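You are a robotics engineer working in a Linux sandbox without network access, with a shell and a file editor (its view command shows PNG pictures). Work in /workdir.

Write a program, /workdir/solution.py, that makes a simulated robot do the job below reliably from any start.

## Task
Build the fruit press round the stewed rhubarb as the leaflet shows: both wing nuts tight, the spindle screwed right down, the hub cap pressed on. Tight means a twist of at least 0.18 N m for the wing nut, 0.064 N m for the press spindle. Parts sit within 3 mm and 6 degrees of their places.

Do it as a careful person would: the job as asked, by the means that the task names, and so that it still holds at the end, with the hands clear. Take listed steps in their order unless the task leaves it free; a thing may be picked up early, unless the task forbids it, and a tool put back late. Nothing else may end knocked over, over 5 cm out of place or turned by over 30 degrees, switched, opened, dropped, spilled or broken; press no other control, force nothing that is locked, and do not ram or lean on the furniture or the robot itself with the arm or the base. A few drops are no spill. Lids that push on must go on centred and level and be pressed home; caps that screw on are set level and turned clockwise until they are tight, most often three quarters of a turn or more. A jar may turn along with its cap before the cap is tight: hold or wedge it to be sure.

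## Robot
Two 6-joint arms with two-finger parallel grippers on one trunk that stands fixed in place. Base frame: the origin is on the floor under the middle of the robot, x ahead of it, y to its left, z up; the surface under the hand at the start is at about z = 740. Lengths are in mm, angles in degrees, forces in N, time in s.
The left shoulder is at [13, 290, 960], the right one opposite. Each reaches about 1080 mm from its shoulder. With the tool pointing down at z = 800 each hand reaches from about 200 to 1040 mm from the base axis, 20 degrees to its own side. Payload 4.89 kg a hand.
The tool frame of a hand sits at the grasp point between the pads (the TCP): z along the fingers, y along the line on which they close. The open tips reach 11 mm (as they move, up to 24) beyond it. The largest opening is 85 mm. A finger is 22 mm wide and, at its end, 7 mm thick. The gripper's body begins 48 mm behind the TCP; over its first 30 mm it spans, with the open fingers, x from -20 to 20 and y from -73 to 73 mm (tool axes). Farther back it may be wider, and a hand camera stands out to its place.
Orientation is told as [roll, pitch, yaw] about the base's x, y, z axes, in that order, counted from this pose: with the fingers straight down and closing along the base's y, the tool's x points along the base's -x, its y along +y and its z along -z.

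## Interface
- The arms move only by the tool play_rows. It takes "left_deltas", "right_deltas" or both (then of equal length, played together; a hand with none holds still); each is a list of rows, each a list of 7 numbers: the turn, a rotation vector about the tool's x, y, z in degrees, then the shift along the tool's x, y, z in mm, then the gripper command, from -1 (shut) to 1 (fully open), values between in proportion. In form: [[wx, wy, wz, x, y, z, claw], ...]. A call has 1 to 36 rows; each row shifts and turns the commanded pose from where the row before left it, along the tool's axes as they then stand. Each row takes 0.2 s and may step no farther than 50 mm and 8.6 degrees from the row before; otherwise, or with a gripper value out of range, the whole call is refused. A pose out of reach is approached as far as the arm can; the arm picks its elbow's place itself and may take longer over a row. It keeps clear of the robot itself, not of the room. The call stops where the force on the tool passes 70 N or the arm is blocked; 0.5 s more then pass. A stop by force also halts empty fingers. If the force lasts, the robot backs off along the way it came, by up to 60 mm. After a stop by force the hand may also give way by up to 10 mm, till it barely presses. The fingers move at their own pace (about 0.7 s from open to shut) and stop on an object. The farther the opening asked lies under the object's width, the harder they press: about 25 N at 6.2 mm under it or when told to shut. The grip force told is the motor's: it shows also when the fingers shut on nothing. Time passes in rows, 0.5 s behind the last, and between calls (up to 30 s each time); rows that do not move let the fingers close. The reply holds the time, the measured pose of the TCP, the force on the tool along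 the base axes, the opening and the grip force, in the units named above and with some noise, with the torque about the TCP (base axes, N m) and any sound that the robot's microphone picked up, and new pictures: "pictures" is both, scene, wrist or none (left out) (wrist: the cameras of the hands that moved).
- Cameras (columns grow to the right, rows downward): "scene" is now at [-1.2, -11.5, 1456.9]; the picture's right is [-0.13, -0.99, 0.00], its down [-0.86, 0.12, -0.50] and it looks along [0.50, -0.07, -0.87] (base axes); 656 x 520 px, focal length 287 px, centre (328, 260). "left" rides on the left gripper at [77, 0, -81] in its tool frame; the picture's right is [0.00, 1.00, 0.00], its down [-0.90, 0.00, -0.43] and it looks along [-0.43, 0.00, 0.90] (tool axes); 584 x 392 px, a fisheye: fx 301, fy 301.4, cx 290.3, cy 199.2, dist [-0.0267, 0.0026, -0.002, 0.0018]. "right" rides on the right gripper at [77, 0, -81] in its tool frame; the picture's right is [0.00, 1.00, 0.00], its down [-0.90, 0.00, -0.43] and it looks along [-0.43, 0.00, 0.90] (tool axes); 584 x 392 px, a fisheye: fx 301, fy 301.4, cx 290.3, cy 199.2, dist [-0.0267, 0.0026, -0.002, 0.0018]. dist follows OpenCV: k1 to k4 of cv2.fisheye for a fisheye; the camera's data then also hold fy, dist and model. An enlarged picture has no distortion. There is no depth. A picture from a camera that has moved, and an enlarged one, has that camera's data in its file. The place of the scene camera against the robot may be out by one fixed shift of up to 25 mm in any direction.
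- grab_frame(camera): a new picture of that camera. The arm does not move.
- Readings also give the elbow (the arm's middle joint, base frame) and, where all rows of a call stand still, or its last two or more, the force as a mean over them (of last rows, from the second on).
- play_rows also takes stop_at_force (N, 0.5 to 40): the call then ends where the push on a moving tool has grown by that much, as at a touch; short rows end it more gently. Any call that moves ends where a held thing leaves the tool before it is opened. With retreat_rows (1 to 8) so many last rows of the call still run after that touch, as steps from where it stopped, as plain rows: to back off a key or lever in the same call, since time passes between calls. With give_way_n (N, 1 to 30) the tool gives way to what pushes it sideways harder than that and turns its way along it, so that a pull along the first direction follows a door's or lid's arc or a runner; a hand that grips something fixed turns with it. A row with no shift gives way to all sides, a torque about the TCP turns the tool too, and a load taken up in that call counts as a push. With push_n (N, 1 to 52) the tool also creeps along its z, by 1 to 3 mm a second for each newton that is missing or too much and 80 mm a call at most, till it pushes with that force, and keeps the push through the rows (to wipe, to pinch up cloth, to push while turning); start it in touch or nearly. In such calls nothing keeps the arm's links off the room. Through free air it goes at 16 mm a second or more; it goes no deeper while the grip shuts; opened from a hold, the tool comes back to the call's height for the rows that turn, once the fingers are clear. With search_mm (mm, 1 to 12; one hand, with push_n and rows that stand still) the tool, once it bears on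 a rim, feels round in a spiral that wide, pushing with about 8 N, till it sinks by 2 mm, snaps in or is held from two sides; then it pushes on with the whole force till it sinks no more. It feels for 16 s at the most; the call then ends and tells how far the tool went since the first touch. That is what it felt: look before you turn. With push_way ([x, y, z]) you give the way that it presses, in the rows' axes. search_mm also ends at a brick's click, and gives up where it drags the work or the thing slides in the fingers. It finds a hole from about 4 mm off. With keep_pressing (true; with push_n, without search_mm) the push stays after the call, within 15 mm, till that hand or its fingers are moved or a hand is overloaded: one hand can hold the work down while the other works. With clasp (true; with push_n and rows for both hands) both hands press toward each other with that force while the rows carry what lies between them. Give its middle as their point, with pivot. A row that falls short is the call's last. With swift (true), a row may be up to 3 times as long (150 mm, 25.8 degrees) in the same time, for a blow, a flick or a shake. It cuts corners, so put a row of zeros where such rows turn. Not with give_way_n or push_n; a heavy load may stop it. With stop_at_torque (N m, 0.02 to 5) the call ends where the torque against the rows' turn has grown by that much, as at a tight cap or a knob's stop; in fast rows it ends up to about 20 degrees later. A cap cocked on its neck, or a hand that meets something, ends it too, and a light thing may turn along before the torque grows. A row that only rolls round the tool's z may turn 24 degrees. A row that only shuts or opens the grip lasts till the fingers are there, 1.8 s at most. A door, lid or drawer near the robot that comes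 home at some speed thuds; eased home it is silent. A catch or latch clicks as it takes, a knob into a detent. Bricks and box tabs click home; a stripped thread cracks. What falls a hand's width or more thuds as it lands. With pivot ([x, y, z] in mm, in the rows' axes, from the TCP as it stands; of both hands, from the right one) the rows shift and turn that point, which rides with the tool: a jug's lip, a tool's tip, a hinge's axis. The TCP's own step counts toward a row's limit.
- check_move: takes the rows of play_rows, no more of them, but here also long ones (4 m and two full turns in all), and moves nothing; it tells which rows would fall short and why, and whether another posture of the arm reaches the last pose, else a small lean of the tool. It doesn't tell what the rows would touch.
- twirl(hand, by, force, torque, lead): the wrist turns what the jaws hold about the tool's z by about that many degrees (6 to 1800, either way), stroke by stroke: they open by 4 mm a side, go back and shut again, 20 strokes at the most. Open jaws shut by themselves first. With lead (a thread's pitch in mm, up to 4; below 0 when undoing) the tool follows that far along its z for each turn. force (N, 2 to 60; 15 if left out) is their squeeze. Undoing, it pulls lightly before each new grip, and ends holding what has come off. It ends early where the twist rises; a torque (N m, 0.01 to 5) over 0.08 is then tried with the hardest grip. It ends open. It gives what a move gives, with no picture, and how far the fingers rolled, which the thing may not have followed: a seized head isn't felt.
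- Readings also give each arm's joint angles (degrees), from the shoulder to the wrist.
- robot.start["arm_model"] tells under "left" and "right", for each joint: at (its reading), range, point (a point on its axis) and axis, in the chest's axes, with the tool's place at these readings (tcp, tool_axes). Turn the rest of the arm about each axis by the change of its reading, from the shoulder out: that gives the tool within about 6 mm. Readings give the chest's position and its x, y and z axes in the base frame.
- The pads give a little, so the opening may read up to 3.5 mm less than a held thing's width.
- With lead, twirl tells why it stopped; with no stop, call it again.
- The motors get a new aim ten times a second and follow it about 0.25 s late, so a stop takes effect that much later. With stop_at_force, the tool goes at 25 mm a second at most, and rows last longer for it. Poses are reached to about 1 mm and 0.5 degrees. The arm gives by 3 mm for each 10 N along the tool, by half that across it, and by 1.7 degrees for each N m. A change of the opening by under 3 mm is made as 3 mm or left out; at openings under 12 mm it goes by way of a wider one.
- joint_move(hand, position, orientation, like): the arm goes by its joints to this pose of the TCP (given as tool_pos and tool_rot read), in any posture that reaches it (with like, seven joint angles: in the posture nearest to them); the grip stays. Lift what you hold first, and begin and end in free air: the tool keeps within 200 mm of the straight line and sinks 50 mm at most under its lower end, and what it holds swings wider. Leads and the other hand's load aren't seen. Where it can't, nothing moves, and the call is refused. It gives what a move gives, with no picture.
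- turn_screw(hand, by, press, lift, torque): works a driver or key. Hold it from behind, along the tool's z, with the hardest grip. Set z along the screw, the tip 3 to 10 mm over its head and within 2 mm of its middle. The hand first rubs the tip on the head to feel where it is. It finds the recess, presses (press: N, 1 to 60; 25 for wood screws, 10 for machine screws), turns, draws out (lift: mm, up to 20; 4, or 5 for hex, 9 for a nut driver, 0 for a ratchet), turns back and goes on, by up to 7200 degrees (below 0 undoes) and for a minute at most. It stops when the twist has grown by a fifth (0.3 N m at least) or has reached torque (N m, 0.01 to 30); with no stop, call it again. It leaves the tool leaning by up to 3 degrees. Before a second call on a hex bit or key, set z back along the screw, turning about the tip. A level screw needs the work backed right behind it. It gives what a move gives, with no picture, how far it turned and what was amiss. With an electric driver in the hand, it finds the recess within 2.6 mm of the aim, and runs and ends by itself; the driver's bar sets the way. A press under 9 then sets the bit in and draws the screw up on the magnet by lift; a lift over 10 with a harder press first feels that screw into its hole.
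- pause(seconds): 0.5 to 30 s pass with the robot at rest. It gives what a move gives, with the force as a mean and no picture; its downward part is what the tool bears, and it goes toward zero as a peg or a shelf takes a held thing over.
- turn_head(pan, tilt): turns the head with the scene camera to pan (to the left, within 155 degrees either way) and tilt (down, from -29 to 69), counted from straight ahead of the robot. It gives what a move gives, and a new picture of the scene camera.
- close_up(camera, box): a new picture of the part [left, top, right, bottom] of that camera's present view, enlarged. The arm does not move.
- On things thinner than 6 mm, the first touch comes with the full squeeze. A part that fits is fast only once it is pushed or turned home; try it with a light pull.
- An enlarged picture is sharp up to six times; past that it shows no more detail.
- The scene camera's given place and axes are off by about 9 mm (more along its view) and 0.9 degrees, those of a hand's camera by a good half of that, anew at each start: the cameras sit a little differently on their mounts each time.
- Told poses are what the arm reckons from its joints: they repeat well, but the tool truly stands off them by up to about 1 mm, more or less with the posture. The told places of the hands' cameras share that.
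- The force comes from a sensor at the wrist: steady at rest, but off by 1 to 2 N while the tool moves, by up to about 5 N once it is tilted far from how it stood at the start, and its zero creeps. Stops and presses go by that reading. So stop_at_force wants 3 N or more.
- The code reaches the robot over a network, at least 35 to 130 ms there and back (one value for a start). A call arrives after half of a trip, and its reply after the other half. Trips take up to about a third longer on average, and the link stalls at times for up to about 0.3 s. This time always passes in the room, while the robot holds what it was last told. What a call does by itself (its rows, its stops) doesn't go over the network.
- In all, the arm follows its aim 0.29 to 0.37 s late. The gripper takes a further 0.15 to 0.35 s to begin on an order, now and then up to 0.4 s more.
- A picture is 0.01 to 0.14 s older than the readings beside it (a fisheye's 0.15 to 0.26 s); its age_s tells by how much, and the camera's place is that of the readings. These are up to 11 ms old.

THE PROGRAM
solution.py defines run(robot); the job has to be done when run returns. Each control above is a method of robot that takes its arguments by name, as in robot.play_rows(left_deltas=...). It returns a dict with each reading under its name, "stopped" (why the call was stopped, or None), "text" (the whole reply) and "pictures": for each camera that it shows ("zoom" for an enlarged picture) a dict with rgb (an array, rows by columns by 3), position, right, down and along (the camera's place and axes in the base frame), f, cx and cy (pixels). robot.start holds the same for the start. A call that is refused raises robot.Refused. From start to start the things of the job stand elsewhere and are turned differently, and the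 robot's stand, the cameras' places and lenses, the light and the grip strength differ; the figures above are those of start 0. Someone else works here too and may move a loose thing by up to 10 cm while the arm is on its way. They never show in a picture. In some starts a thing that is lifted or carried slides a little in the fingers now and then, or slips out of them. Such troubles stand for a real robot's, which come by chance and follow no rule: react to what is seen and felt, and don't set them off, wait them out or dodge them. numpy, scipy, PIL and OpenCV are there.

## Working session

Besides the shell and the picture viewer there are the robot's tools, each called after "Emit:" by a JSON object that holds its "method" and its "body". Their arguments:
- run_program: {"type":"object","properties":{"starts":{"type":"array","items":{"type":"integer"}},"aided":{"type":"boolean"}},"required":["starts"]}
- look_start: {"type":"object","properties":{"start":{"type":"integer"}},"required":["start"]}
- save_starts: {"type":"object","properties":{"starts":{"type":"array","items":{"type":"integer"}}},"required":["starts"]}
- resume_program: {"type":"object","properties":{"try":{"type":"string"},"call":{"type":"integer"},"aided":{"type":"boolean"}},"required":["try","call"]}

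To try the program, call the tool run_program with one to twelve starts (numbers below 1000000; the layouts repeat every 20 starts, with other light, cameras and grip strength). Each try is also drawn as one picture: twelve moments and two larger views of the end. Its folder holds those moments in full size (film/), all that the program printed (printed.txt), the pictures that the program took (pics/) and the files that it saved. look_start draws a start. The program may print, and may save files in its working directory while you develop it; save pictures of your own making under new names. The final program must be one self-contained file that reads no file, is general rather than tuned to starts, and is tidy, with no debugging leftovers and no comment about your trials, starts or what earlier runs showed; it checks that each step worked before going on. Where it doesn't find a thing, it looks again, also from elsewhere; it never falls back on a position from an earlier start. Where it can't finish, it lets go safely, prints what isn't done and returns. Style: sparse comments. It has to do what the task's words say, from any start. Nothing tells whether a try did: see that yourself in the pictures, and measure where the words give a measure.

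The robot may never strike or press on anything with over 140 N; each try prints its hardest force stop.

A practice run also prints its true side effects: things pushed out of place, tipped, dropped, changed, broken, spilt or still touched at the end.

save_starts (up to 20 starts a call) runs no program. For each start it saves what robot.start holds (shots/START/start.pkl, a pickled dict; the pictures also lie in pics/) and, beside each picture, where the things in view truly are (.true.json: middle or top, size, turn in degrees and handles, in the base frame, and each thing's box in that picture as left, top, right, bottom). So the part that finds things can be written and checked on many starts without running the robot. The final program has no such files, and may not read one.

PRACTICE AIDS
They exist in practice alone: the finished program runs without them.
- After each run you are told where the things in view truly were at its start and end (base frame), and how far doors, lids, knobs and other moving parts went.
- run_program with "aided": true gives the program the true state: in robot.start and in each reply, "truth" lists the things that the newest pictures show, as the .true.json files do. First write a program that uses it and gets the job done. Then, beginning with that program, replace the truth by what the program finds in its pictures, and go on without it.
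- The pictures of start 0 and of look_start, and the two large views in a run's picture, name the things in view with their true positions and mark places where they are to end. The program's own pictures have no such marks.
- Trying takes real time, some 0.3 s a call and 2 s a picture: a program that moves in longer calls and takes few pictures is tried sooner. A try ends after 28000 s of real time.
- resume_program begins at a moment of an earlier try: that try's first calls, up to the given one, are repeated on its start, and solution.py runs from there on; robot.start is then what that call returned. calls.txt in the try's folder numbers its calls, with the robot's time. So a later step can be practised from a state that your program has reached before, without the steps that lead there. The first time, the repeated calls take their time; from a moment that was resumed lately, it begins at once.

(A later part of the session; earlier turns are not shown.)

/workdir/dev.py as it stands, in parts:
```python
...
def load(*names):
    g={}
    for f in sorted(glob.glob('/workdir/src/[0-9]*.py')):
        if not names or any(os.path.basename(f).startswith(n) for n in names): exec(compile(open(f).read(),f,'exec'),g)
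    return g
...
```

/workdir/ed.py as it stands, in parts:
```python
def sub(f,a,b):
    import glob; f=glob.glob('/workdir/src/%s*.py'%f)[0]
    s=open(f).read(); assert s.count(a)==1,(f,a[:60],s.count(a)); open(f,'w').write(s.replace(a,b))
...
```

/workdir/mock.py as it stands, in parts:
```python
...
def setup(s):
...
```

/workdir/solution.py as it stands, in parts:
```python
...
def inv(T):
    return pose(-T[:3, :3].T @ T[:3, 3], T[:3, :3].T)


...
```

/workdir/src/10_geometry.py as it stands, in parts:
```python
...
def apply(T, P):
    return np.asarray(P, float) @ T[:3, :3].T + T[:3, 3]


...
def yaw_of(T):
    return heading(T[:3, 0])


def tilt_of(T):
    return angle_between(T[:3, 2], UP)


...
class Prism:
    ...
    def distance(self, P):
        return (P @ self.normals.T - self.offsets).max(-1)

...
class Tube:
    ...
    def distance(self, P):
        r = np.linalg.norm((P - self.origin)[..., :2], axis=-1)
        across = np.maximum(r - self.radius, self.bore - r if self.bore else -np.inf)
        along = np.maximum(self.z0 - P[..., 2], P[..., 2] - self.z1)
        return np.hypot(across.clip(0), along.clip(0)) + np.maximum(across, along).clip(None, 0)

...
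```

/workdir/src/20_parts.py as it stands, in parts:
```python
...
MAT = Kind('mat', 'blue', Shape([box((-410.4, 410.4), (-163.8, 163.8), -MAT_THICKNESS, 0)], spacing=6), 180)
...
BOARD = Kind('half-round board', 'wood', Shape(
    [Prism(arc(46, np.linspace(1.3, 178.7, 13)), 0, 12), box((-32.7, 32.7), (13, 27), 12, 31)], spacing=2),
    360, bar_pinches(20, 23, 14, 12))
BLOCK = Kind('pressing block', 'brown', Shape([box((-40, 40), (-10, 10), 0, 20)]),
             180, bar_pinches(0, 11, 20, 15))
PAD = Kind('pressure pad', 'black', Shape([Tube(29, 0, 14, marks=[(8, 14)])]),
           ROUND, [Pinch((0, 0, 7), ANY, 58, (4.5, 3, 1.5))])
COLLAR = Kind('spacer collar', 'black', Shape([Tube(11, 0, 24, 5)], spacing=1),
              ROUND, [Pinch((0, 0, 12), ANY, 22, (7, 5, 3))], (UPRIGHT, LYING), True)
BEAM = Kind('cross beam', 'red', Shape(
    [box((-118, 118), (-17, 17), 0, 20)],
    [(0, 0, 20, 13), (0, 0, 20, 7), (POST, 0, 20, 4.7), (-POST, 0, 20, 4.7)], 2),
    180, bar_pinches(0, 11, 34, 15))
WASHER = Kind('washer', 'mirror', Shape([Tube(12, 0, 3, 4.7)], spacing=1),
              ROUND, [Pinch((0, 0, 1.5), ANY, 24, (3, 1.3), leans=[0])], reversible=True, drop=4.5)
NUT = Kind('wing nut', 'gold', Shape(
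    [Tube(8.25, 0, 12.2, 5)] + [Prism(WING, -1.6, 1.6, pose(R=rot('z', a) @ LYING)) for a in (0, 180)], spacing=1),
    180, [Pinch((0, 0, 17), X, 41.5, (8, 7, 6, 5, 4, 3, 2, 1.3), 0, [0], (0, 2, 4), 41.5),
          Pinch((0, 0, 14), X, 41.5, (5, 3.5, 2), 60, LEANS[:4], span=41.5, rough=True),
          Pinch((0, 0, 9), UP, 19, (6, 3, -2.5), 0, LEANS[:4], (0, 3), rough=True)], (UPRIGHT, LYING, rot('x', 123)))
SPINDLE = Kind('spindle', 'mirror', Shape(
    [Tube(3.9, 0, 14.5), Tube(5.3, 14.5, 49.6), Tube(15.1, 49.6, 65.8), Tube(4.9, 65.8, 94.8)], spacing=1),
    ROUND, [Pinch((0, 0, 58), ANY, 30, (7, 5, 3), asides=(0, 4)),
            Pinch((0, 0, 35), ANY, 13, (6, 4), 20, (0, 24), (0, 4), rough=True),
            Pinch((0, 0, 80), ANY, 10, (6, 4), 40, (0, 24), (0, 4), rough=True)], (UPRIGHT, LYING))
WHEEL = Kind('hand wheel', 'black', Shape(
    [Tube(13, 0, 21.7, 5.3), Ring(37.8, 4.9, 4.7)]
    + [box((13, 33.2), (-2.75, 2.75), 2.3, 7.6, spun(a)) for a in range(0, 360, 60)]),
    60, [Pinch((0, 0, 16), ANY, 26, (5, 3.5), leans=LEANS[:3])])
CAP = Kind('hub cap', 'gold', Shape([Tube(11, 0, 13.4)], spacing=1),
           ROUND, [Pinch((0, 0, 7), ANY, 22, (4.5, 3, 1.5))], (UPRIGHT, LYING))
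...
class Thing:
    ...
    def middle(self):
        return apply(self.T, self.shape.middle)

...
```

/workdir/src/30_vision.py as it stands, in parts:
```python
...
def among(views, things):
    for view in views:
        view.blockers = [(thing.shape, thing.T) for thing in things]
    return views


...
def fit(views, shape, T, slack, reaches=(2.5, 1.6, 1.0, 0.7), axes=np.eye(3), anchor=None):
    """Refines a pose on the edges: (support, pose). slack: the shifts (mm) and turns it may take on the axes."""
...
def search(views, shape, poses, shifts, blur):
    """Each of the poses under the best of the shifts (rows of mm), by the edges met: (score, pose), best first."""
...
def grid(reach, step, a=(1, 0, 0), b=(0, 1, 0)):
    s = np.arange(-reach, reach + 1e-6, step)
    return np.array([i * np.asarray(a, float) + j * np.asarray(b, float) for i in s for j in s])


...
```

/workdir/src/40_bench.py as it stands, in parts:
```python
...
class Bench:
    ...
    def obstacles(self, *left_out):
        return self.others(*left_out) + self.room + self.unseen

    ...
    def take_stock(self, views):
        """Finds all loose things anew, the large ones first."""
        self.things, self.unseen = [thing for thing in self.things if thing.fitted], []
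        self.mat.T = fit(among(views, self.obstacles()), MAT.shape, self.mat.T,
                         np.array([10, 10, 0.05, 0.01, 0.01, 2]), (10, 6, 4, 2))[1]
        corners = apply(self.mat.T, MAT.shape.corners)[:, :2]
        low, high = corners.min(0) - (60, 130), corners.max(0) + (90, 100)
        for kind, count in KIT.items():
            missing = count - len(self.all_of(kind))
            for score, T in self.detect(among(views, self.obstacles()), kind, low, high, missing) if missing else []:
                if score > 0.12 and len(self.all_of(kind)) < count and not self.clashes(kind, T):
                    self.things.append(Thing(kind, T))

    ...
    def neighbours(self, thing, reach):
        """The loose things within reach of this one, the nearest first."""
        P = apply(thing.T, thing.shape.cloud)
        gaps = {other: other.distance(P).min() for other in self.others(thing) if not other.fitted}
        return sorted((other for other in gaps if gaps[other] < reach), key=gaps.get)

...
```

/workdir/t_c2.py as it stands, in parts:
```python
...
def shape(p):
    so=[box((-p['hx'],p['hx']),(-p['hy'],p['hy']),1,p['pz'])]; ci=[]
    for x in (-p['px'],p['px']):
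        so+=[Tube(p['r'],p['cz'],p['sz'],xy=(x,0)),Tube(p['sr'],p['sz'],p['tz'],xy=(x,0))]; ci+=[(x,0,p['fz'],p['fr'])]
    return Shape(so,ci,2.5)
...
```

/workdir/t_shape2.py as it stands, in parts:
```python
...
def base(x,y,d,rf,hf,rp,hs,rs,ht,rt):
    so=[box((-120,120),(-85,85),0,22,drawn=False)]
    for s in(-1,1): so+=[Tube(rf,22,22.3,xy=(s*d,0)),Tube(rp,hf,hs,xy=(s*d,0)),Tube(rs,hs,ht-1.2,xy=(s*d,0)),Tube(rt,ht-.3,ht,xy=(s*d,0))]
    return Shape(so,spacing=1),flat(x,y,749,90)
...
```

```bash
cd /workdir && cat src/90_debug.py && cat mock.py && cat mockall.sh build.py && cat t_log.py lg.sh sh.sh
```

```text
# ---------------------------------------------------------------- DEBUG (development builds only)
import time, pickle, traceback, base64, os
np.set_printoptions(precision=1, suppress=True, linewidth=200)
LOG = open('log.txt', 'w')
DBG = dict(t=0, calls=0, job=None, shots=[], t0=time.time())
def log(*a): print('%7.1f %4d' % (DBG['t'], DBG['calls']), *a, file=LOG, flush=True)
def ps(T):
    return '%s tilt %.1f yaw %.1f' % (T[:3, 3], tilt_of(T), yaw_of(T))
class Spy:
    def __init__(s, robot): s.r = robot; s.start = robot.start; s.Refused = robot.Refused
    def __getattr__(s, name):
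        f = getattr(s.r, name)
        def call(**kw):
            r = f(**kw); DBG['calls'] += 1; DBG['t'] = r.get('time', DBG['t']) or DBG['t']; DBG['reply'] = r
            if name == 'check_move' and 'short' in r['text']: log('   check:', r['text'][:200])
            if name in ('play_rows', 'pause'):
                h = DBG['job'].arm.hand if name == 'pause' else [k for k in kw if k.endswith('_deltas')][0][:-7]
                opts = {k: v for k, v in kw.items() if not k.endswith('_deltas')}
                extra = [l[:220] for l in r['text'].split('\n') if l.strip() and not l.startswith(('time', 'left_', 'right_', 'chest', 'head pan', 'left joints', 'right joints', 'stops so far'))]
                if opts or r['stopped'] or extra or VERBOSE:
                    log('     .', h[0], len(kw.get(h + '_deltas', [])), opts, r[h + '_tool_pos'], r[h + '_tool_rot'], 'F', r[h + '_ft_force'], 'T', r[h + '_torque'], 'gap', r[h + '_finger_gap'], r[h + '_gripper_force'], ('STOP ' + r['stopped'][:150]) if r['stopped'] else '', [e for e in extra if not (r['stopped'] and r['stopped'][:30] in e)] or '')
            return r
        return call
VERBOSE = True
def wrap_method(cls, name, before=None, after=None):
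    f = getattr(cls, name)
    def g(self, *a, **k):
        c = before(self, *a, **k) if before else None
        try: r = f(self, *a, **k)
        except Trouble as e:
            if not getattr(e, 'logged', 0): log('TROUBLE in', name, ':', e); e.logged = 1
            raise
        if after: after(self, r, c, *a, **k)
        return r
    setattr(cls, name, g)
def draw(view, items, tag):
    im = view.rgb[..., ::-1].copy()
    for shape, T in items:
        for u in view.outline(shape, T)[1]: cv2.circle(im, (int(round(u[0] * 8)), int(round(u[1] * 8))), 6, (0, 255, 0), -1, cv2.LINE_AA, 3)
    cv2.putText(im, '%d %s' % (view.call, tag), (4, 18), 0, .6, (0, 255, 255), 2)
    cv2.imwrite('o%04d_%s.jpg' % (view.call, tag.split()[0]), im, [cv2.IMWRITE_JPEG_QUALITY, 85])
def keep(self, view, c, *a, **k):
    view.call = DBG['calls']; DBG['shots'].append(view); DBG['shots'] = DBG['shots'][-8:]
    job = DBG['job']
    pickle.dump(dict(rgb=view.rgb, tool=view.tool, mount=view.mount.copy(), in_tool=view.in_tool, f=view.f, centre=view.centre, gap=self.gap, hand=self.hand, hold=self.hold if self.held else None,
                     held=self.held and self.held.kind.name, things=[(t.kind.name, t.T, t.fitted) for t in self.bench.things], mat=self.bench.mat.T, base=self.base, done=job.done), open('v%04d.pkl' % view.call, 'wb')) if SAVE_VIEWS else None
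SAVE_VIEWS = True
wrap_method(Arm, 'look', after=keep)
def after_inspect(self, share, T0, thing):
    log('inspect', thing.kind.name, '%.2f' % share, ps(thing.T), 'moved %.1f %.1f' % apart(T0, thing.T), 'miss %.1f %.1f %.1f' % STEPS[self.done].miss(thing.T, self.arm.base))
    for v in DBG['shots'][-2:]: draw(v, [(thing.shape, thing.T)], 'inspect %.2f' % share)
wrap_method(Job, 'inspect', lambda s, t: t.T, after_inspect)
_ll = Job.last_look
def last_look(self, thing):
    T0 = thing.T
    try: _ll(self, thing)
    finally:
        v = DBG['shots'][-1]; sh = support([v], thing.shape, thing.T); log('last look %.2f' % sh, ps(thing.T), 'moved %.1f %.1f' % apart(T0, thing.T)); draw(v, [(thing.shape, thing.T)], 'last %.2f' % sh)
Job.last_look = last_look
def after_hold(self, r, H0):
    a = self.arm; v = DBG['shots'][-1]; sh = support([v], a.held.shape, a.tool @ a.hold); m = a.held.shape.middle
    log('hold %.2f' % sh, 'shift', apply(a.hold, m) - apply(H0, m), 'turn', rotvec(a.hold[:3, :3] @ H0[:3, :3].T), 'gap', a.gap); draw(v, [(a.held.shape, a.tool @ a.hold)], 'hold %.2f' % sh)
wrap_method(Job, 'check_hold', lambda s: s.arm.hold, after_hold)
def after_survey(self, r, c):
    for t in self.bench.things:
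        if not t.fitted: log('  found', t.kind.name, t.middle, 'tilt %.0f yaw %.0f' % (tilt_of(t.T), yaw_of(t.T)))
    for v in among(DBG['shots'][-6:], []): draw(v, [(t.shape, t.T) for t in self.bench.things + [self.bench.mat]], 'survey')
wrap_method(Job, 'survey', lambda s: log('SURVEY'), after_survey)
def after_cal(self, r, c, arm):
    log('calibrated', arm.hand, ps(arm.base), 'mount', apply(arm.mount, LENS) - LENS, rotvec(arm.mount[:3, :3]), ['%.2f' % support([v], BASE.shape, arm.base) for v in DBG['shots'][-5:]])
    for v in DBG['shots'][-5:]: draw(v, [(BASE.shape, arm.base)], 'cal')
wrap_method(Job, 'calibrate_camera', after=after_cal)
def state(job):
    ts = lambda L: [(t.kind.name, t.T, t.fitted) for t in L]
    return dict(things=ts(job.bench.things), room=[t.T for t in job.bench.room], mat=job.bench.mat.T, done=job.done, hand=job.arm.hand, surveys=job.surveys,
                arms={h: (a.mount, a.base, a.aim, a.opening, a.camera.in_tool, a.camera.f, a.camera.centre, a.camera.dist) for h, a in job.arms.items()})
def before_step(self, step):
    log('=== STEP', self.done, step.kind.name, 'wall %.0f cpu %.0f' % (time.time() - DBG['t0'], time.process_time()))
    pickle.dump(dict(state(self), calls=DBG['calls']), open('state%02d.pkl' % self.done, 'wb'))
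    if self.done >= STOP_AT: raise SystemExit
wrap_method(Job, 'fit_part', before_step)
for n in ('pick', 'put', 'lower', 'start_thread', 'take_for_turning', 'screw_down', 'tighten', 'press_home', 'recover', 'set_down'):
    wrap_method(Job, n, lambda s, *a, n=n, **k: log('-', n, s.arm.hand))
_plans = plans
def plans(arms, thing, step, ranks):
    for arm, g in _plans(arms, thing, step, ranks):
        log('plan', arm.hand, 'pinch', g.pinch.middle, 'facing', g.facing, 'lean', g.lean, 'depth', g.depth, 'aside', g.aside, thing.kind.name, ps(g.at(thing.T))); yield arm, g
STOP_AT = 99
RESUME = None
_Job_init = Job.__init__
def job_init(self, robot):
    DBG['job'] = self
    if RESUME: robot.start = dict(robot.start, pictures={h: robot.r.grab_frame(camera=h)['pictures'][h] for h in SIDE})
    _Job_init(self, robot)
    if not RESUME: return
    S = pickle.loads(base64.b64decode(RESUME)); b = self.bench; kinds = {k.name: k for k in [*KIT, BASE]}; DBG['calls'] = S['calls'] + 2
    for name, T, fitted in S['things']: b.things.append(Thing(kinds[name], T)); b.things[-1].fitted = fitted
    self.furnish(b.things.pop(0).T, S['mat'], S['room'][1]); b.things.insert(0, b.things.pop()); b.unseen = []
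    self.done, self.arm, self.surveys = S['done'], self.arms[S['hand']], S['surveys']
    for h, (m, base, aim, op, it, f, c, d) in S['arms'].items():
        a = self.arms[h]; a.mount[:] = m; a.base, a.aim, a.opening = base, aim, op
    self.build = self.assemble
Job.__init__ = job_init
_run = run
def run(robot):
    try: _run(Spy(robot))
    except SystemExit: pass
    except Exception: log(traceback.format_exc()); print(traceback.format_exc()[-600:])
    log('END done', DBG['job'].done, 'wall %.0f cpu %.0f' % (time.time() - DBG['t0'], time.process_time()))
from dev import *
import json,time
G=load('10','15','20','30','35','36','40','50','55','60'); globals().update(G)
NAME={'cross beam':BEAM,'half-round board':BOARD,'pressing block':BLOCK,'pressure pad':PAD,'spacer collar':COLLAR,'thick washer':WASHER,'juice pan':PAN,'press basket':BASKET,'hand wheel':WHEEL,'press spindle':SPINDLE,'wing nut':NUT}
def truth(s):
    th={}
    for c in ('scene','left','right'):
        for t in json.load(open(f'/workdir/shots/{s%20}/pics/000_{c}.true.json'))['things']: th[(t['name'],tuple(t['centre']))]=t
    return list(th.values())
class Refused(Exception): pass
class Mock:
    Refused=Refused
    def __init__(m,s):
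        m.start=pickle.load(open(f'shots/{s}/start.pkl','rb')); m.t=0; m.calls=0; m.gap={h:85 for h in SIDE}
        m.T={h:pose(m.start[h+'_tool_pos'],Rotation.from_euler('xyz',m.start[h+'_tool_rot'],degrees=True).as_matrix()@DOWN) for h in SIDE}
    def reply(m,stopped=None):
        r=dict(stopped=stopped,text='')
        for h in SIDE:
            r[h+'_tool_pos']=m.T[h][:3,3].copy(); r[h+'_tool_rot']=Rotation.from_matrix(m.T[h][:3,:3]@DOWN).as_euler('xyz',degrees=True)
            r[h+'_finger_gap']=m.gap[h]; r[h+'_ft_force']=[0,0,-10]; r[h+'_torque']=[0,0,0]
        return r
    def play_rows(m,**k):
        h=[x for x in k if x.endswith('deltas')][0][:-7]; rows=np.array(k[h+'_deltas']); assert len(rows)<=36
        for r in rows:
            assert np.linalg.norm(r[3:6])<=50 and (np.linalg.norm(r[:3])<=8.6 or (abs(r[2])<=24 and not r[[0,1,3,4,5]].any())),r
            m.T[h]=m.T[h]@pose(r[3:6],from_rotvec(r[:3])); m.gap[h]=(r[6]+1)*42.5 if r[6]>-1 else m.job.arms[h].width
            if not within_reach(h,m.T[h][None],5)[0]: print('   out of reach',m.T[h][:3,3],solve_arm(h,m.T[h][None])[0])
        m.t+=0.2*len(rows)+0.6; m.calls+=1; return m.reply()
    def check_move(m,**k): assert len(list(k.values())[0])<=36; m.calls+=1; return dict(text='ok')
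    def pause(m,seconds): m.t+=seconds; return m.reply()
def touch(self,T,force,step=4):
    short=6 if self.held else 0
    if not self.held and self.gaps(T[None],self.gap,self.bench.floor)[0]<-1: short=4
    self.glide(shifted(T,-short*unit(T[:3,3]-self.aim[:3,3])),step); return short
Arm.touch=touch; Arm.look=lambda s,p,size:type('V',(),{})()
def inspect(self,thing):
    self.close_looks(thing); t=tilt_of(thing.T)
    if not thing.fitted and thing.bottom<760 and getattr(thing,'put',0) and thing.kind is not SPINDLE:
        R=rot('z',yaw_of(thing.T)) if t<40 else thing.T[:3,:3] if thing.kind is not NUT or t>110 else rot('z',yaw_of(thing.T))@LYING
        thing.T=thing.kind.resting(R,thing.middle[:2],749)
    if thing.kind.reversible and thing.T[2,2]<-0.5: thing.T=thing.kind.flipped(thing.T)
    return 1
Job.inspect=inspect; Job.last_look=lambda s,t:None; Job.check_hold=lambda s:None
_turn=Job.turn
Job.turn=lambda s,thing,thread,*a,**k:_turn(s,thing,thread,*a,**k) or thing.T[2,3]<749+thread.seat
Job.tighten=lambda *a:True
_lower=Job.lower
def lower(s,place,T):
    s.arm.held.put=1
    if not place.step or tilt_of(T)<175: print(' [%s->%s tilt %.0f]'%(s.arm.held.kind.name.split()[-1],'own' if place.step else T[:2,3].round(),180-tilt_of(T)),end='')
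    _lower(s,place,T)
Job.lower=lower
_plans=G['plans']
def plans(arms,thing,step,ranks):
    for arm,g in _plans(arms,thing,step,ranks):
        if g.lean or g.pinch.rough or arm is not arms[0] or g.aside: print(' (%s %s l%d d%.1f a%d%s)'%(thing.kind.name.split()[-1],arm.hand[0],g.lean,g.depth,g.aside,' rough' if g.pinch.rough else ''),end='')
        yield arm,g
G['plans']=plans
_rec=Job.recover
def rec(s): print(' TROUBLE',sys.exc_info()[1],end=';'); _rec(s)
Job.recover=rec
KINDS={k.name:k for k in [*KIT,BASE]}
def setup(s):
    m=Mock(s); job=m.job=Job(m); tr=truth(s); b=job.bench; S=pickle.load(open('states/%d.pkl'%s,'rb')); B=S['things'][0][1]; B[2,3]=749; M=S['mat']; M[2,3]=749
    for a in job.arms.values(): a.park(); a.base=B
    job.furnish(B,M,S['room'][1]); b.unseen=[]
    for n,T,_ in S['things'][1:]:
        th=Thing(KINDS[n],T); c=[np.array(t['centre']) for t in tr if NAME[t['name']] is th.kind]
        if c: d=min(c,key=lambda p:np.linalg.norm(p-th.middle))-th.middle; th.T=shifted(T,d+(0,0,0.4))
        if th.kind in (REST,STAND,CAP): th.T=shifted(th.T,(b.ground(th.middle[:2])-th.bottom)*UP)
        th.T=b.seated(th); b.things.append(th)
    return m,job
if __name__=='__main__':
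  for s in map(int,sys.argv[1:]):
    t0=time.time(); m,job=setup(s); print(s,end='')
    try: job.assemble(); job.leave()
    except Trouble as e: print('FAILED',e)
    print('\n   done',job.done,'sim %.0f calls %d cpu %.0f'%(m.t,m.calls,time.time()-t0),flush=True)
#!/bin/bash
export OMP_NUM_THREADS=1; mkdir -p /tmp/mk; for s in "$@"; do echo $s; done | xargs -P2 -I{} sh -c 'timeout 250 python3 mock.py {} > /tmp/mk/{}.txt 2>&1'
for s in "$@"; do tr -d '\n' < /tmp/mk/$s.txt | sed -e 's/ \[[a-z]*->own tilt [0-9]*\]//g; s/\( TROUBLE[^;]*;\)\1*/\1/g; s/  */ /g; s/\.0//g; s/\. /,/g; s/\.\]/]/g; s/ a0//g' | awk '{ if (length($0)>520) print substr($0,1,400) " ... " substr($0,length($0)-110); else print }'; done
"""python3 build.py [final] | [stop=N] [resume=runs/xxx/stateNN.pkl] [extra=file.py]"""
import sys,glob,base64,pickle
a=dict(x.split('=') for x in sys.argv[1:] if '=' in x)
files=sorted(glob.glob('/workdir/src/[0-8]*.py'))
s=''.join(open(f).read() for f in files)
if 'final' not in sys.argv:
    s+=open('/workdir/src/90_debug.py').read()
    if 'stop' in a: s+='STOP_AT = %s\n'%a['stop']
    if 'noviews' in sys.argv: s+='SAVE_VIEWS = False\n'
    if 'resume' in a:
        raw=open(a['resume'],'rb').read(); s+='RESUME = %r\n'%base64.b64encode(raw); print('resume at call',pickle.loads(raw)['calls'])
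    if 'extra' in a: s+=open(a['extra']).read()
open('/workdir/solution.py','w').write(s); print(len(s.split('\n')),'lines')
import sys,glob,re,collections
import numpy as np
st=collections.defaultdict(list)
for d in sorted(glob.glob('runs/%s_start*'%sys.argv[1]),key=lambda d:int(d.split('start')[1])):
    L=open(d+'/log.txt').read().split('\n'); step=''; out=[]; last=None
    for l in L:
        b=l[13:]
        if b.startswith('=== STEP'): step=' '.join(b.split(' wall')[0].split()[2:]); name=' '.join(step.split()[1:])
        elif 'TROUBLE' in b or b.startswith('SURVEY') and step or 'limit' in b or 'Traceback' in l:
            m='[%s] %s'%(step,b.replace('TROUBLE in ','')[:70] if 'limit' not in b else 'FORCE LIMIT')
            if last and last[0]==m: last[1]+=1
            else: last=[m,1,l[8:12].strip()]; out.append(last)
        for key in ('inspect','last look','hold'):
            if b.startswith(key): st[key,name].append(float(re.search(r' (\d\.\d\d) ',b).group(1)))
    print(d.split('start')[1],L[-2][:8].strip(),L[-2][13:],'|','; '.join('%s@%s%s'%(m,c,' x%d'%n if n>1 else '') for m,n,c in out[:9]))
if 'stats' in sys.argv:
    for k,v in sorted(st.items()): print(k,len(v),np.percentile(v,[0,10,50,100]).round(2))
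#!/bin/bash
# lg.sh RUN START FROM TO [width] : log lines by call number
awk -v a=$3 -v b=$4 '{c=substr($0,9,4)+0} c>=a&&c<=b' runs/$1_start$2/log.txt | grep -v "  found" | sed -e 's/^ *[0-9.]* *//; s/stopped in row//; s/ ([a-z]* hand)//; s/, /,/g; s/  */ /g; s/{} //; s/; the commanded pose is now.*//; s/stop_at_//g; s/(the readings are from after the stop)//' -e "s/'//g" | cut -c1-${5:-150}
#!/bin/bash
# sh.sh RUN START cols width call call ... : montage of overlays nearest to these calls
r=runs/$1_start$2; c=$3; w=$4; shift 4; f=""
for n in "$@"; do f="$f $(ls $r/o$(printf %04d $n)_*.jpg | head -1)"; done
python3 mont.py pics/m.png $c $w $f
```

```bash
cd /workdir && cat t_plan.py dev.py ed.py && cat > t_case.py <<'E'
from mock import *
for s in map(int,sys.argv[1:]):
    m,job=setup(s); b=job.bench
    print('---',s,'mat',b.mat.T[:2,3].round(),round(yaw_of(b.mat.T),1),'base',b.base.T[:2,3].round())
    for t in b.things[1:]:
        if t.kind in (NUT,COLLAR,CAP,SPINDLE,WASHER) :
            loc=apply(inv(b.mat.T),t.middle); P=apply(t.T,t.shape.cloud)
            print(t.kind.name,t.middle.round(1),'tilt %.0f yaw %.0f'%(tilt_of(t.T),yaw_of(t.T)),'zaxis',t.T[:3,2].round(2),'matloc',loc[:2].round(),'gap to mat %.1f'%b.mat.distance(P).min(),'nb',[(o.kind.name.split()[-1],round(o.distance(P).min())) for o in b.neighbours(t,25)])
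E
OMP_NUM_THREADS=1 python3 t_case.py 2 4 10 7 8 14 17
```

```text
from mock import *
def why(job,kind,only=False):
    b=job.bench
    for th in b.all_of(kind):
        P=apply(th.T,th.shape.cloud); g={h:grasps(arm,th) for h,arm in job.arms.items()}
        if only and any(x.lean==0 and not x.pinch.rough for _,x in g['right']): continue
        print(' ',kind.name.split()[-1],th.middle.round(),'tilt %.0f yaw %.0f bottom %.1f'%(tilt_of(th.T),yaw_of(th.T),th.bottom),'mat %.0f'%b.mat.distance(P).min() if th.bottom<745 else '',[(o.kind.name.split()[-1],round(o.distance(P).min())) for o in b.others(th)+b.room if o.distance(P).min()<20],
              {h[0]:sorted({(int(x.lean),'r'*x.pinch.rough) for _,x in v})[:5] for h,v in g.items()})
if __name__=='__main__':
  for s in range(20):
    m,job=setup(s); print(s,end='')
    b=job.bench; order=[st.kind for st in STEPS]; k=G[sys.argv[1]]
    b.things=[t for t in b.things if t.kind not in order[:order.index(k)]]
    why(job,k,True)
import glob,pickle,sys,os
import numpy as np, cv2
np.set_printoptions(precision=2,suppress=True,linewidth=170)
def load(*names):
    g={}
    for f in sorted(glob.glob('/workdir/src/[0-9]*.py')):
        if not names or any(os.path.basename(f).startswith(n) for n in names): exec(compile(open(f).read(),f,'exec'),g)
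    return g
def overlay(view,items,color=(0,255,0)):
    im=view.rgb[...,::-1].copy()
    for shape,T in items:
        _,uv,_,_=view.outline(shape,T)
        for u in uv: cv2.circle(im,(int(round(u[0]*8)),int(round(u[1]*8))),6,color,-1,cv2.LINE_AA,3)
    return im
def sheet(ims,path,cols=3,w=500):
    ims=[cv2.resize(i,(w,int(i.shape[0]*w/i.shape[1])),interpolation=cv2.INTER_AREA) for i in ims]
    h=max(i.shape[0] for i in ims); ims=[np.pad(i,((0,h-i.shape[0]),(0,0),(0,0))) for i in ims]
    while len(ims)%cols: ims.append(np.zeros_like(ims[0]))
    cv2.imwrite(path,np.vstack([np.hstack(ims[i:i+cols]) for i in range(0,len(ims),cols)]))
def sub(f,a,b):
    import glob; f=glob.glob('/workdir/src/%s*.py'%f)[0]
    s=open(f).read(); assert s.count(a)==1,(f,a[:60],s.count(a)); open(f,'w').write(s.replace(a,b))
def between(f,a,b,new):
    """replace from the start of a up to (not including) b"""
    import glob; f=glob.glob('/workdir/src/%s*.py'%f)[0]
    s=open(f).read(); assert s.count(a)==1,(f,a[:60],s.count(a)); i=s.index(a); j=s.index(b,i+len(a)) if b else len(s); open(f,'w').write(s[:i]+new+s[j:])
--- 2 mat [385. -11.] -90.0 base [340.  -9.]
spindle [ 490.  -190.   797.4] tilt 0 yaw -0 zaxis [0. 0. 1.] matloc [179. 105.] gap to mat 0.0 nb [('stand', -15)]
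washer [ 395.  -240.   758.4] tilt 1 yaw -0 zaxis [-0.02 -0.    1.  ] matloc [229.  10.] gap to mat 6.2 nb [('rest', -2)]
washer [ 395.  -180.   758.4] tilt 1 yaw -0 zaxis [0.   0.02 1.  ] matloc [169.  10.] gap to mat 6.7 nb [('rest', -1)]
wing nut [ 279. -248.  759.] tilt 91 yaw -12 zaxis [-0.21 -0.98 -0.02] matloc [ 237. -106.] gap to mat 0.0 nb [('block', 18)]
wing nut [ 292.  -431.   748.4] tilt 92 yaw 79 zaxis [ 0.98 -0.19 -0.03] matloc [420. -93.] gap to mat -1.8 nb []
hub cap [ 388.  -354.5  758. ] tilt 0 yaw 0 zaxis [-0. -0.  1.] matloc [343.   3.] gap to mat 0.0 nb []
spacer collar [ 240.  -373.   763.7] tilt 0 yaw 0 zaxis [-0.  0.  1.] matloc [ 362. -145.] gap to mat 0.0 nb []
spacer collar [ 224.  -323.   763.4] tilt 0 yaw -0 zaxis [-0.  0.  1.] matloc [ 312. -161.] gap to mat 0.0 nb []
--- 4 mat [435. -86.] -89.8 base [391. -59.]
spindle [ 534.  -205.   765.4] tilt 89 yaw 114 zaxis [0.91 0.41 0.02] matloc [119.  99.] gap to mat 0.0 nb [('stand', 1), ('beam', 6), ('rest', 21)]
washer [ 445.  -230.   758.4] tilt 4 yaw -0 zaxis [0.02 0.07 1.  ] matloc [144.  10.] gap to mat 6.4 nb [('rest', -1)]
washer [ 445.  -290.   758.4] tilt 1 yaw 0 zaxis [-0.02 -0.    1.  ] matloc [204.  10.] gap to mat 6.8 nb [('rest', -1)]
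wing nut [ 474.  -415.   758.9] tilt 90 yaw 162 zaxis [ 0.31  0.95 -0.01] matloc [329.  39.] gap to mat 0.0 nb []
wing nut [ 516.  -491.   748.4] tilt 92 yaw -163 zaxis [-0.3   0.95 -0.04] matloc [405.  80.] gap to mat -4.5 nb [('block', 15)]
hub cap [ 536.  -428.8  758. ] tilt 0 yaw 0 zaxis [ 0. -0.  1.] matloc [343. 100.] gap to mat 0.0 nb []
spacer collar [ 353.  -420.   761.7] tilt 0 yaw -0 zaxis [0. 0. 1.] matloc [334. -82.] gap to mat 0.0 nb []
spacer collar [ 293.  -493.   750.4] tilt 96 yaw 96 zaxis [ 0.99  0.11 -0.1 ] matloc [ 407. -143.] gap to mat -4.4 nb []
--- 10 mat [434. -10.] -90.0 base [390. -10.]
spindle [ 492.  -179.   765.3] tilt 90 yaw -25 zaxis [-0.42 -0.91 -0.  ] matloc [169.  58.] gap to mat 0.0 nb [('rest', 5), ('rest', 11), ('stand', 15), ('washer', 16), ('beam', 17), ('washer', 19)]
washer [ 445.  -180.   758.4] tilt 2 yaw -0 zaxis [0.   0.04 1.  ] matloc [170.  11.] gap to mat 6.6 nb [('rest', -1), ('spindle', 16)]
washer [ 445.  -240.   758.4] tilt 2 yaw -0 zaxis [ 0.03 -0.01  1.  ] matloc [230.  11.] gap to mat 6.3 nb [('rest', -2), ('spindle', 19)]
hub cap [ 467.  -404.   757.8] tilt 0 yaw 0 zaxis [ 0. -0.  1.] matloc [394.  33.] gap to mat 0.0 nb [('nut', 18)]
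wing nut [ 445.  -297.   758.9] tilt 89 yaw -157 zaxis [-0.39  0.92  0.02] matloc [287.  11.] gap to mat 0.0 nb []
wing nut [ 417.  -425.   748.4] tilt 90 yaw 157 zaxis [ 0.38  0.92 -0.01] matloc [415. -17.] gap to mat -2.5 nb [('cap', 22)]
spacer collar [ 320.  -224.   761.1] tilt 0 yaw -0 zaxis [ 0. -0.  1.] matloc [ 214. -114.] gap to mat 0.0 nb []
spacer collar [ 365.  -445.   751.4] tilt 88 yaw 4 zaxis [ 0.07 -1.    0.03] matloc [435. -69.] gap to mat 11.7 nb []
--- 7 mat [385.  -6.] -89.9 base [340.  -8.]
spindle [ 482.  -233.   764.4] tilt 91 yaw -106 zaxis [-0.96  0.28 -0.02] matloc [228.  96.] gap to mat 0.0 nb [('stand', 6), ('rest', 17), ('wheel', 23)]
washer [ 395.  -240.   758.4] tilt 1 yaw 0 zaxis [-0.02  0.01  1.  ] matloc [235.   9.] gap to mat 7.5 nb [('rest', -1), ('block', 19)]
washer [ 395.  -180.   758.4] tilt 3 yaw -0 zaxis [0.03 0.03 1.  ] matloc [175.   9.] gap to mat 7.3 nb [('rest', -1)]
wing nut [ 341.  -444.   748.3] tilt 90 yaw -90 zaxis [-1. -0. -0.] matloc [438. -45.] gap to mat 7.2 nb [('block', 19)]
wing nut [ 409.  -323.   757.8] tilt 88 yaw -42 zaxis [-0.67 -0.74  0.03] matloc [318.  23.] gap to mat 0.0 nb []
hub cap [ 428.4 -450.7  746.7] tilt 0 yaw 0 zaxis [-0. -0.  1.] matloc [445.  42.] gap to mat 23.8 nb []
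spacer collar [ 357.  -347.   761.4] tilt 0 yaw 0 zaxis [0. 0. 1.] matloc [341. -29.] gap to mat 0.0 nb []
spacer collar [ 201.  -138.   752.3] tilt 84 yaw 5 zaxis [ 0.09 -0.99  0.11] matloc [ 132. -184.] gap to mat 8.6 nb []
--- 8 mat [485.  -8.] -89.9 base [441.  -9.]
spindle [ 590.  -190.   796.2] tilt 0 yaw -0 zaxis [0. 0. 1.] matloc [182. 106.] gap to mat 0.0 nb [('stand', -16)]
washer [ 495.  -240.   758.4] tilt 1 yaw 0 zaxis [ 0.01 -0.    1.  ] matloc [232.  10.] gap to mat 10.0 nb [('rest', 2), ('nut', 21)]
washer [ 495.  -180.   758.4] tilt 2 yaw -0 zaxis [0.02 0.03 1.  ] matloc [172.  10.] gap to mat 8.9 nb [('rest', 1)]
wing nut [ 550.  -443.   748.3] tilt 91 yaw -109 zaxis [-0.94  0.33 -0.02] matloc [435.  65.] gap to mat 2.6 nb []
wing nut [ 486.  -290.   757.4] tilt 90 yaw 8 zaxis [ 0.14 -0.99  0.  ] matloc [282.   1.] gap to mat 3.1 nb [('block', 24)]
hub cap [ 614.  -375.7  753.9] tilt 0 yaw -0 zaxis [0. 0. 1.] matloc [368. 129.] gap to mat 0.0 nb []
spacer collar [ 353.  -178.   761.4] tilt 2 yaw -0 zaxis [0.01 0.02 1.  ] matloc [ 170. -132.] gap to mat 4.0 nb [('collar', -3)]
spacer collar [ 353.  -178.   761.4] tilt 89 yaw 152 zaxis [0.47 0.88 0.03] matloc [ 170. -132.] gap to mat 5.3 nb [('collar', -3)]
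--- 14 mat [ 434. -110.] -89.9 base [ 389. -110.]
spindle [ 495.  -307.   763.9] tilt 90 yaw -20 zaxis [-0.34 -0.94  0.  ] matloc [197.  61.] gap to mat 0.0 nb [('stand', 6), ('rest', 8), ('rest', 19), ('washer', 19), ('wheel', 23)]
washer [ 445.  -280.   758.4] tilt 1 yaw -0 zaxis [0.01 0.   1.  ] matloc [170.  11.] gap to mat 8.0 nb [('rest', 0)]
washer [ 445.  -340.   758.4] tilt 1 yaw 0 zaxis [ 0.   -0.01  1.  ] matloc [230.  10.] gap to mat 8.1 nb [('rest', 0), ('spindle', 19)]
hub cap [ 491.5 -502.4  755.2] tilt 0 yaw 0 zaxis [-0. -0.  1.] matloc [392.  57.] gap to mat 0.0 nb []
wing nut [ 442.  -414.   756.8] tilt 94 yaw 61 zaxis [ 0.87 -0.48 -0.07] matloc [304.   7.] gap to mat 0.0 nb [('block', 17)]
wing nut [ 381.  -533.   748.8] tilt 127 yaw 17 zaxis [ 0.23 -0.76 -0.61] matloc [423. -54.] gap to mat 0.6 nb []
spacer collar [ 278.  -413.   759.2] tilt 90 yaw 11 zaxis [ 0.19 -0.98 -0.01] matloc [ 303. -157.] gap to mat 0.0 nb [('collar', -3), ('pad', 18)]
spacer collar [ 278.  -413.   760.2] tilt 0 yaw -0 zaxis [ 0. -0.  1.] matloc [ 303. -157.] gap to mat 0.0 nb [('collar', -3), ('pad', 17)]
--- 17 mat [535. -58.] -89.9 base [491. -60.]
spindle [ 650.  -278.   766.2] tilt 87 yaw -68 zaxis [-0.92 -0.38  0.06] matloc [221. 115.] gap to mat 0.0 nb [('nut', 4), ('stand', 5)]
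washer [ 545.  -290.   758.4] tilt 1 yaw 0 zaxis [-0.    0.01  1.  ] matloc [232.  10.] gap to mat 6.5 nb [('rest', -2), ('nut', 22)]
washer [ 545.  -230.   758.4] tilt 3 yaw -0 zaxis [0.   0.05 1.  ] matloc [172.  10.] gap to mat 6.3 nb [('rest', -1)]
hub cap [ 648.1 -456.5  759. ] tilt 0 yaw -0 zaxis [0. 0. 1.] matloc [399. 113.] gap to mat 0.0 nb []
wing nut [ 508.  -339.   758.4] tilt 92 yaw -76 zaxis [-0.97 -0.24 -0.03] matloc [281. -27.] gap to mat 0.0 nb [('rest', 24)]
wing nut [ 591.  -316.   759.1] tilt 90 yaw 87 zaxis [ 1.   -0.05  0.  ] matloc [259.  56.] gap to mat 0.0 nb [('spindle', 5), ('rest', 13)]
spacer collar [ 465.  -284.   761.5] tilt 0 yaw 0 zaxis [ 0. -0.  1.] matloc [226. -70.] gap to mat 0.0 nb []
spacer collar [ 641.  -380.   763.8] tilt 0 yaw -0 zaxis [-0.  0.  1.] matloc [323. 106.] gap to mat 0.0 nb []
```

```bash
cd /workdir && for s in 17 16 4 10; do echo; cut -c1-1200 /tmp/mk/$s.txt; done; python3 - <<'E'
import sys; sys.argv=['x']
from mock import *
for s in (4,16):
    m,job=setup(s); b=job.bench; print(s, b.base.T[:3,3])
    for t in b.things[1:]:
        if t.kind in (BLOCK,PAD,BOARD,WHEEL,BEAM): print(t.kind.name,t.middle.round(1),'tilt %.0f yaw %.0f'%(tilt_of(t.T),yaw_of(t.T)),[(o.kind.name.split()[-1],round(o.distance(apply(t.T,t.shape.cloud)).min())) for o in b.neighbours(t,25)])
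E
```

```text
17 (nut r l0 d6.0 a3 rough) [nut->[ 593. -380.] tilt 0] (nut r l0 d6.0 a0 rough) [nut->[ 593. -377.] tilt 0] (nut r l0 d6.0 a0 rough) [nut->[ 593. -377.] tilt 0] (nut r l0 d6.0 a0 rough) [nut->[ 593. -377.] tilt 0] (nut r l0 d6.0 a0 rough) [nut->[ 593. -377.] tilt 0] (nut r l0 d6.0 a0 rough) [nut->[ 593. -377.] tilt 0] (nut r l0 d6.0 a0 rough) [nut->[ 593. -377.] tilt 0] (nut r l0 d6.0 a0 rough) [nut->[ 593. -377.] tilt 0] (nut r l0 d6.0 a0 rough) [nut->[ 593. -377.] tilt 0] (nut r l0 d6.0 a0 rough) [nut->[ 593. -377.] tilt 0] (nut r l0 d6.0 a0 rough) [nut->[ 593. -377.] tilt 0] (nut r l0 d6.0 a0 rough) [nut->[ 593. -377.] tilt 0]FAILED the wing nut does not sit right

   done 12 sim 772 calls 530 cpu 41

16 (board l l12 d7.0 a0) [board->own tilt 12] (block l l-12 d7.0 a0) [block->own tilt 12] (block r l12 d5.0 a0) [block->own tilt 12] (pad l l0 d4.5 a-4) (pad l l0 d4.5 a4) (pad l l0 d3.0 a0) (pad l l0 d3.0 a0) (pad l l0 d4.5 a-4) (pad l l0 d4.5 a4) (pad l l0 d3.0 a0) (pad l l0 d3.0 a0) (pad r l48 d4.5 a4) [pad->[282. 147.] tilt 48] (collar r l-12 d5.0 a0) [collar->own tilt 12] (collar r l-12 d7.0 a4) [collar->own tilt 74] [nut->[ 417. -432.] tilt 63] (nut r l0 d8.0 a-2) [nut->[ 419. -429.] tilt 68] (spindle r l0 d6.0 a0 rough) [spindle->[464. 136.] tilt 0] (spindle l l36 d7.0 a0) [spindle->[ 493. -226.] tilt 54]
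   done 17 sim 1341 calls 755 cpu 57

4 [nut->[ 381. -276.] tilt 64] TROUBLE there is no way to grip the pressing block; TROUBLE there is no way to grip the pressing block; TROUBLE there is no way to grip the pressing block; TROUBLE there is no way to grip the pressing block; TROUBLE there is no way to grip the pressing block; TROUBLE there is no way to grip the pressing block; TROUBLE there is no way to grip the pressing block; TROUBLE there is no way to grip the pressing block; TROUBLE there is no way to grip the pressing block; TROUBLE there is no way to grip the pressing block; TROUBLE there is no way to grip the pressing block;FAILED there is no way to grip the pressing block

   done 5 sim 413 calls 241 cpu 19

10 (block r l-24 d7.0 a0) [block->own tilt 24] (collar r l24 d7.0 a0) [collar->own tilt 64] [nut->[ 424. -336.] tilt 63] [cap->[ 434. -350.] tilt 0] [cap->[ 434. -350.] tilt 0] [cap->[ 434. -350.] tilt 0] [cap->[ 434. -350.] tilt 0] [cap->[ 434. -350.] tilt 0] [cap->[ 434. -350.] tilt 0] [cap->[ 434. -350.] tilt 0] [cap->[ 434. -350.] tilt 0] [cap->[ 434. -350.] tilt 0] [cap->[ 434. -350.] tilt 0] [cap->[ 434. -350.] tilt 0] [cap->[ 434. -350.] tilt 0]FAILED the wing nut does not sit right

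   done 13 sim 1070 calls 688 cpu 77
4 [390.54 -58.63 749.  ]
cross beam [550.  -60.  760.5] tilt 2 yaw 90 [('spindle', 7)]
hand wheel [ 535.  -340.   759.4] tilt 1 yaw 30 []
pressure pad [ 335.  -357.   756.5] tilt 0 yaw -0 []
half-round board [521.  323.  764.1] tilt 0 yaw -2 []
half-round board [335.  302.  762.4] tilt 0 yaw -83 [('pan', 24)]
pressing block [ 352.  -243.   759.1] tilt 0 yaw 42 []
pressing block [ 439.  -492.   750.4] tilt 2 yaw 6 [('nut', 14)]
16 [339.83 -60.18 749.  ]
cross beam [500.  -60.  759.4] tilt 2 yaw 90 []
hand wheel [ 485.  -340.   759.4] tilt 1 yaw 30 [('spindle', 8)]
pressure pad [ 236.  -454.   756.4] tilt 2 yaw -0 []
half-round board [295.  297.  764.4] tilt 1 yaw -9 []
half-round board [495.  288.  764.4] tilt 1 yaw 75 [('basket', 18)]
pressing block [224.  -71.  759.4] tilt 0 yaw 84 []
pressing block [ 295.  -290.   759.4] tilt 1 yaw -0 []
```

```bash
cd /workdir && cat t_survey.py t_mat.py; python3 - <<'E'
import pickle,numpy as np
for s in range(20):
    S=pickle.load(open('states/%d.pkl'%s,'rb')); print(s,(S['mat'][:3,3]-S['things'][0][1][:3,3]).round(1),end=' | ')
E
ls runs | tr '\n' ' ' | cut -c1-1500
```

```text
"""python3 t_survey.py runglob [verbose kinds]: redo the survey offline and compare with truth"""
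from mock import *
KINDS={k.name:k for k in [*KIT,BASE]}
def load_view(f,mount=None):
    d=pickle.load(open(f,'rb')); F=d['tool']@d['in_tool']
    v=View(dict(rgb=d['rgb'],right=F[:3,0],down=F[:3,1],along=F[:3,2],position=F[:3,3],f=d['f'][0],cx=d['centre'][0]+.5,cy=d['centre'][1]+.5),d['tool'],d['mount'],[(fingers(round(d['gap'])),d['tool'])]); v.d=d; v.call=int(f[-8:-4]); return v
def bench_of(S):
    j=Job.__new__(Job); j.bench=Bench(); j.furnish(S['things'][0][1],S['mat'],S['room'][1]); return j.bench
def judge(s,things):
    tr=truth(s); bad=[]
    for k,n in KIT.items():
        got=[t for t in things if t.kind is k]
        if len(got)<n: bad.append('%s missing'%k.name)
        for t in got:
            c=[np.linalg.norm(t.middle-x['centre']) for x in tr if NAME[x['name']] is k]
            if c and min(c)>8: bad.append('%s off %.0f at %s'%(k.name,min(c),t.middle.round()))
    return bad
if __name__=='__main__':
  for d in sorted(glob.glob('runs/%s'%sys.argv[1])):
    s=int(d.split('start')[1]); S=pickle.load(open(d+'/state00.pkl','rb')); b=bench_of(S); t0=time.time()
    views=[load_view(f.replace('/o0','/v0').replace('_survey.jpg','.pkl')) for f in sorted(glob.glob(d+'/o*_survey.jpg'))[:6]]
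    ad=b.detect; tr=truth(s); marg=[]
    def adopt(views,kind,*a):
        found=ad(views,kind,*a); C=[x['centre'] for x in tr if NAME[x['name']] is kind] or ([np.add(x['centre'],(0,0,-5)) for x in tr if 'washer' in x['name']] if kind is REST else [apply(found[0][1],kind.shape.middle)])
        dist=[min(np.linalg.norm(apply(T,kind.shape.middle)-c) for c in C) for _,T in found]
        good=[max([sc for sc,T in found if np.linalg.norm(apply(T,kind.shape.middle)-c)<9],default=0) for c in C]; false=max([sc for (sc,_),e in zip(found,dist) if e>25],default=0)
        if min(good)<1.6*false or min(good)<0.3: marg.append('%s %.2f/%.2f'%(kind.name.split()[-1],min(good),false))
        if kind.name.split()[-1] in sys.argv[2:]: print('   ',kind.name,[('%.2f'%sc,apply(T,kind.shape.middle).round().tolist(),round(tilt_of(T)),round(e)) for (sc,T),e in list(zip(found,dist))[:7]])
        return found
    b.detect=adopt; b.take_stock(views)
    print(s,judge(s,b.things),marg,'%.0fs'%(time.time()-t0),flush=True)
    S['things']=[(t.kind.name,t.T,t.fitted) for t in b.things]; S['mat']=b.mat.T; os.makedirs('states',exist_ok=True); pickle.dump(S,open('states/%d.pkl'%(s%20),'wb'))
    if 'draw' in sys.argv: sheet([overlay(v,[(t.shape,t.T) for t in b.things]) for v in among(views,[])],'pics/s%d.png'%s,3,584)
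from t_survey import *
for d in sorted(glob.glob('runs/01[67]_start*')):
    S=pickle.load(open(d+'/state00.pkl','rb')); B=S['things'][0][1]; L=inv(B)@S['mat']; print(d[-2:],L[:3,3].round(1),round(yaw_of(L),2),round(yaw_of(B),2),B[:3,3].round(1),end=' | ')
v=load_view('runs/017_start61/v0563.pkl'); v2=load_view('runs/017_start61/v0557.pkl'); v3=load_view('runs/017_start61/v0560.pkl')
sheet([overlay(x,[(Shape(MAT.shape.solids,spacing=1),x.d['mat'])]) for x in (v,v2,v3)],'pics/m.png',3,450)
0 [44.   0.1 -0.9] | 1 [44.7  0.9  0.4] | 2 [44.6 -2.   3.7] | 3 [44.2  1.3 -3.1] | 4 [ 44.  -27.4  -3.5] | 5 [45.6  2.6  1. ] | 6 [44.1  1.2 -0.3] | 7 [45.1  2.4  1.2] | 8 [44.3  1.   0.7] | 9 [45.1 -1.2 -1.5] | 10 [43.8 -0.  -1.3] | 11 [44.5  2.7  3.8] | 12 [44.3  0.9 -0.8] | 13 [44.8  2.  -3.8] | 14 [44.7 -0.1 -3.8] | 15 [44.8  1.3 -3.4] | 16 [44.5  2.1  0.5] | 17 [43.9  2.   0.4] | 18 [44.6  1.5 -1.1] | 19 [43.5  1.  -0.9] | 002_start0 003_start0 004_start0 005_start0 006_start0 007_start0 008_start0 009_start1 010_start1 011_start1 012_start1 013_start1 014_start22 014_start23 014_start24 014_start25 014_start26 014_start27 014_start28 014_start30 014_start31 014_start32 014_start33 014_start35 015_start40 015_start41 015_start42 015_start43 015_start44 015_start45 015_start46 015_start47 015_start48 015_start49 016_start50 016_start51 016_start52 016_start53 016_start54 016_start55 016_start56 016_start57 016_start58 016_start59 017_start61 017_start62 017_start65 017_start72 017_start78 017_start79 
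```

```bash
cd /workdir && python3 - <<'E'
from ed import *
sub('40','''        self.mat.T = fit(among(views, self.obstacles()), MAT.shape, self.mat.T,
                         np.array([10, 10, 0.05, 0.01, 0.01, 2]), (10, 6, 4, 2))[1]
''','''        T = search(among(views, self.obstacles()), MAT.shape, [self.mat.T], grid(45, 3), 2)[0][1]
        self.mat.T = fit(views, MAT.shape, T, np.array([10, 10, 0.05, 0.01, 0.01, 2]), (6, 4, 2, 1.3))[1]
''')
E
export OMP_NUM_THREADS=1; (python3 t_survey.py '015_start4[0-9]' > /tmp/a.txt &  python3 t_survey.py '016_start5[0-9]' > /tmp/b.txt; wait); cat /tmp/a.txt /tmp/b.txt;  python3 - <<'E'
import pickle,numpy as np
for s in range(20):
    S=pickle.load(open('states/%d.pkl'%s,'rb')); print(s,(S['mat'][:3,3]-S['things'][0][1][:3,3]).round(1),end=' | ')
E
```

```text
40 [] ['beam 0.70/0.46', 'washer 0.68/0.48', 'nut 0.25/0.15', 'collar 0.48/0.34'] 50s
41 [] ['beam 0.56/0.39', 'washer 0.74/0.54'] 49s
42 [] ['beam 0.59/0.44', 'nut 0.40/0.25', 'collar 0.47/0.35'] 50s
43 [] ['beam 0.60/0.47'] 45s
44 [] ['beam 0.58/0.37', 'collar 0.28/0.28'] 45s
45 ['spindle off 16 at [ 549. -240.  766.]'] ['beam 0.57/0.43', 'cap 0.64/0.41', 'collar 0.47/0.34', 'rest 0.27/0.00'] 50s
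46 ['spacer collar off 73 at [ 326. -267.  752.]'] ['beam 0.67/0.46', 'washer 0.67/0.47', 'collar 0.00/0.33'] 46s
47 [] ['beam 0.51/0.34', 'spindle 0.46/0.33', 'washer 0.78/0.52', 'collar 0.31/0.43'] 49s
48 ['spacer collar off 165 at [ 484. -429.  753.]'] ['collar 0.32/0.34'] 51s
49 [] ['washer 0.74/0.53', 'nut 0.35/0.24', 'collar 0.53/0.42'] 55s
50 [] [] 48s
51 ['spindle off 19 at [ 455. -222.  770.]', 'washer rest missing'] ['spindle 0.43/0.27', 'cap 0.57/0.37', 'rest 0.00/0.43'] 47s
52 [] ['cap 0.64/0.51'] 47s
53 [] ['beam 0.67/0.51', 'washer 0.66/0.52'] 48s
54 ['spacer collar off 554 at [224. 138. 751.]'] ['beam 0.64/0.40', 'spindle 0.43/0.32', 'collar 0.40/0.44'] 44s
55 [] ['spindle 0.47/0.33', 'washer 0.62/0.46', 'collar 0.49/0.33', 'rest 0.37/0.26'] 46s
56 ['spacer collar off 135 at [ 503. -356.  764.]'] ['beam 0.57/0.37', 'collar 0.25/0.27'] 47s
57 [] ['collar 0.57/0.42'] 47s
58 [] ['beam 0.81/0.54', 'collar 0.49/0.48'] 51s
59 [] ['collar 0.61/0.51'] 54s
0 [44.   0.2 -0.9] | 1 [44.7  0.9  0.4] | 2 [44.6  2.9  3.7] | 3 [44.2  1.3 -3.1] | 4 [43.9  1.3 -3.5] | 5 [45.6  2.6  1. ] | 6 [44.1  1.2 -0.3] | 7 [45.1  2.4  1.2] | 8 [44.3  1.   0.7] | 9 [45.1 -1.4 -1.5] | 10 [43.9 -0.2 -1.3] | 11 [48.1  2.7  3.8] | 12 [44.3  0.8 -0.8] | 13 [44.9  2.3 -3.8] | 14 [44.9 -0.2 -3.8] | 15 [44.9  1.3 -3.4] | 16 [44.6  3.9  0.5] | 17 [43.9  2.1  0.4] | 18 [44.6  1.7 -1.1] | 19 [43.5  1.  -1. ] | 
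```

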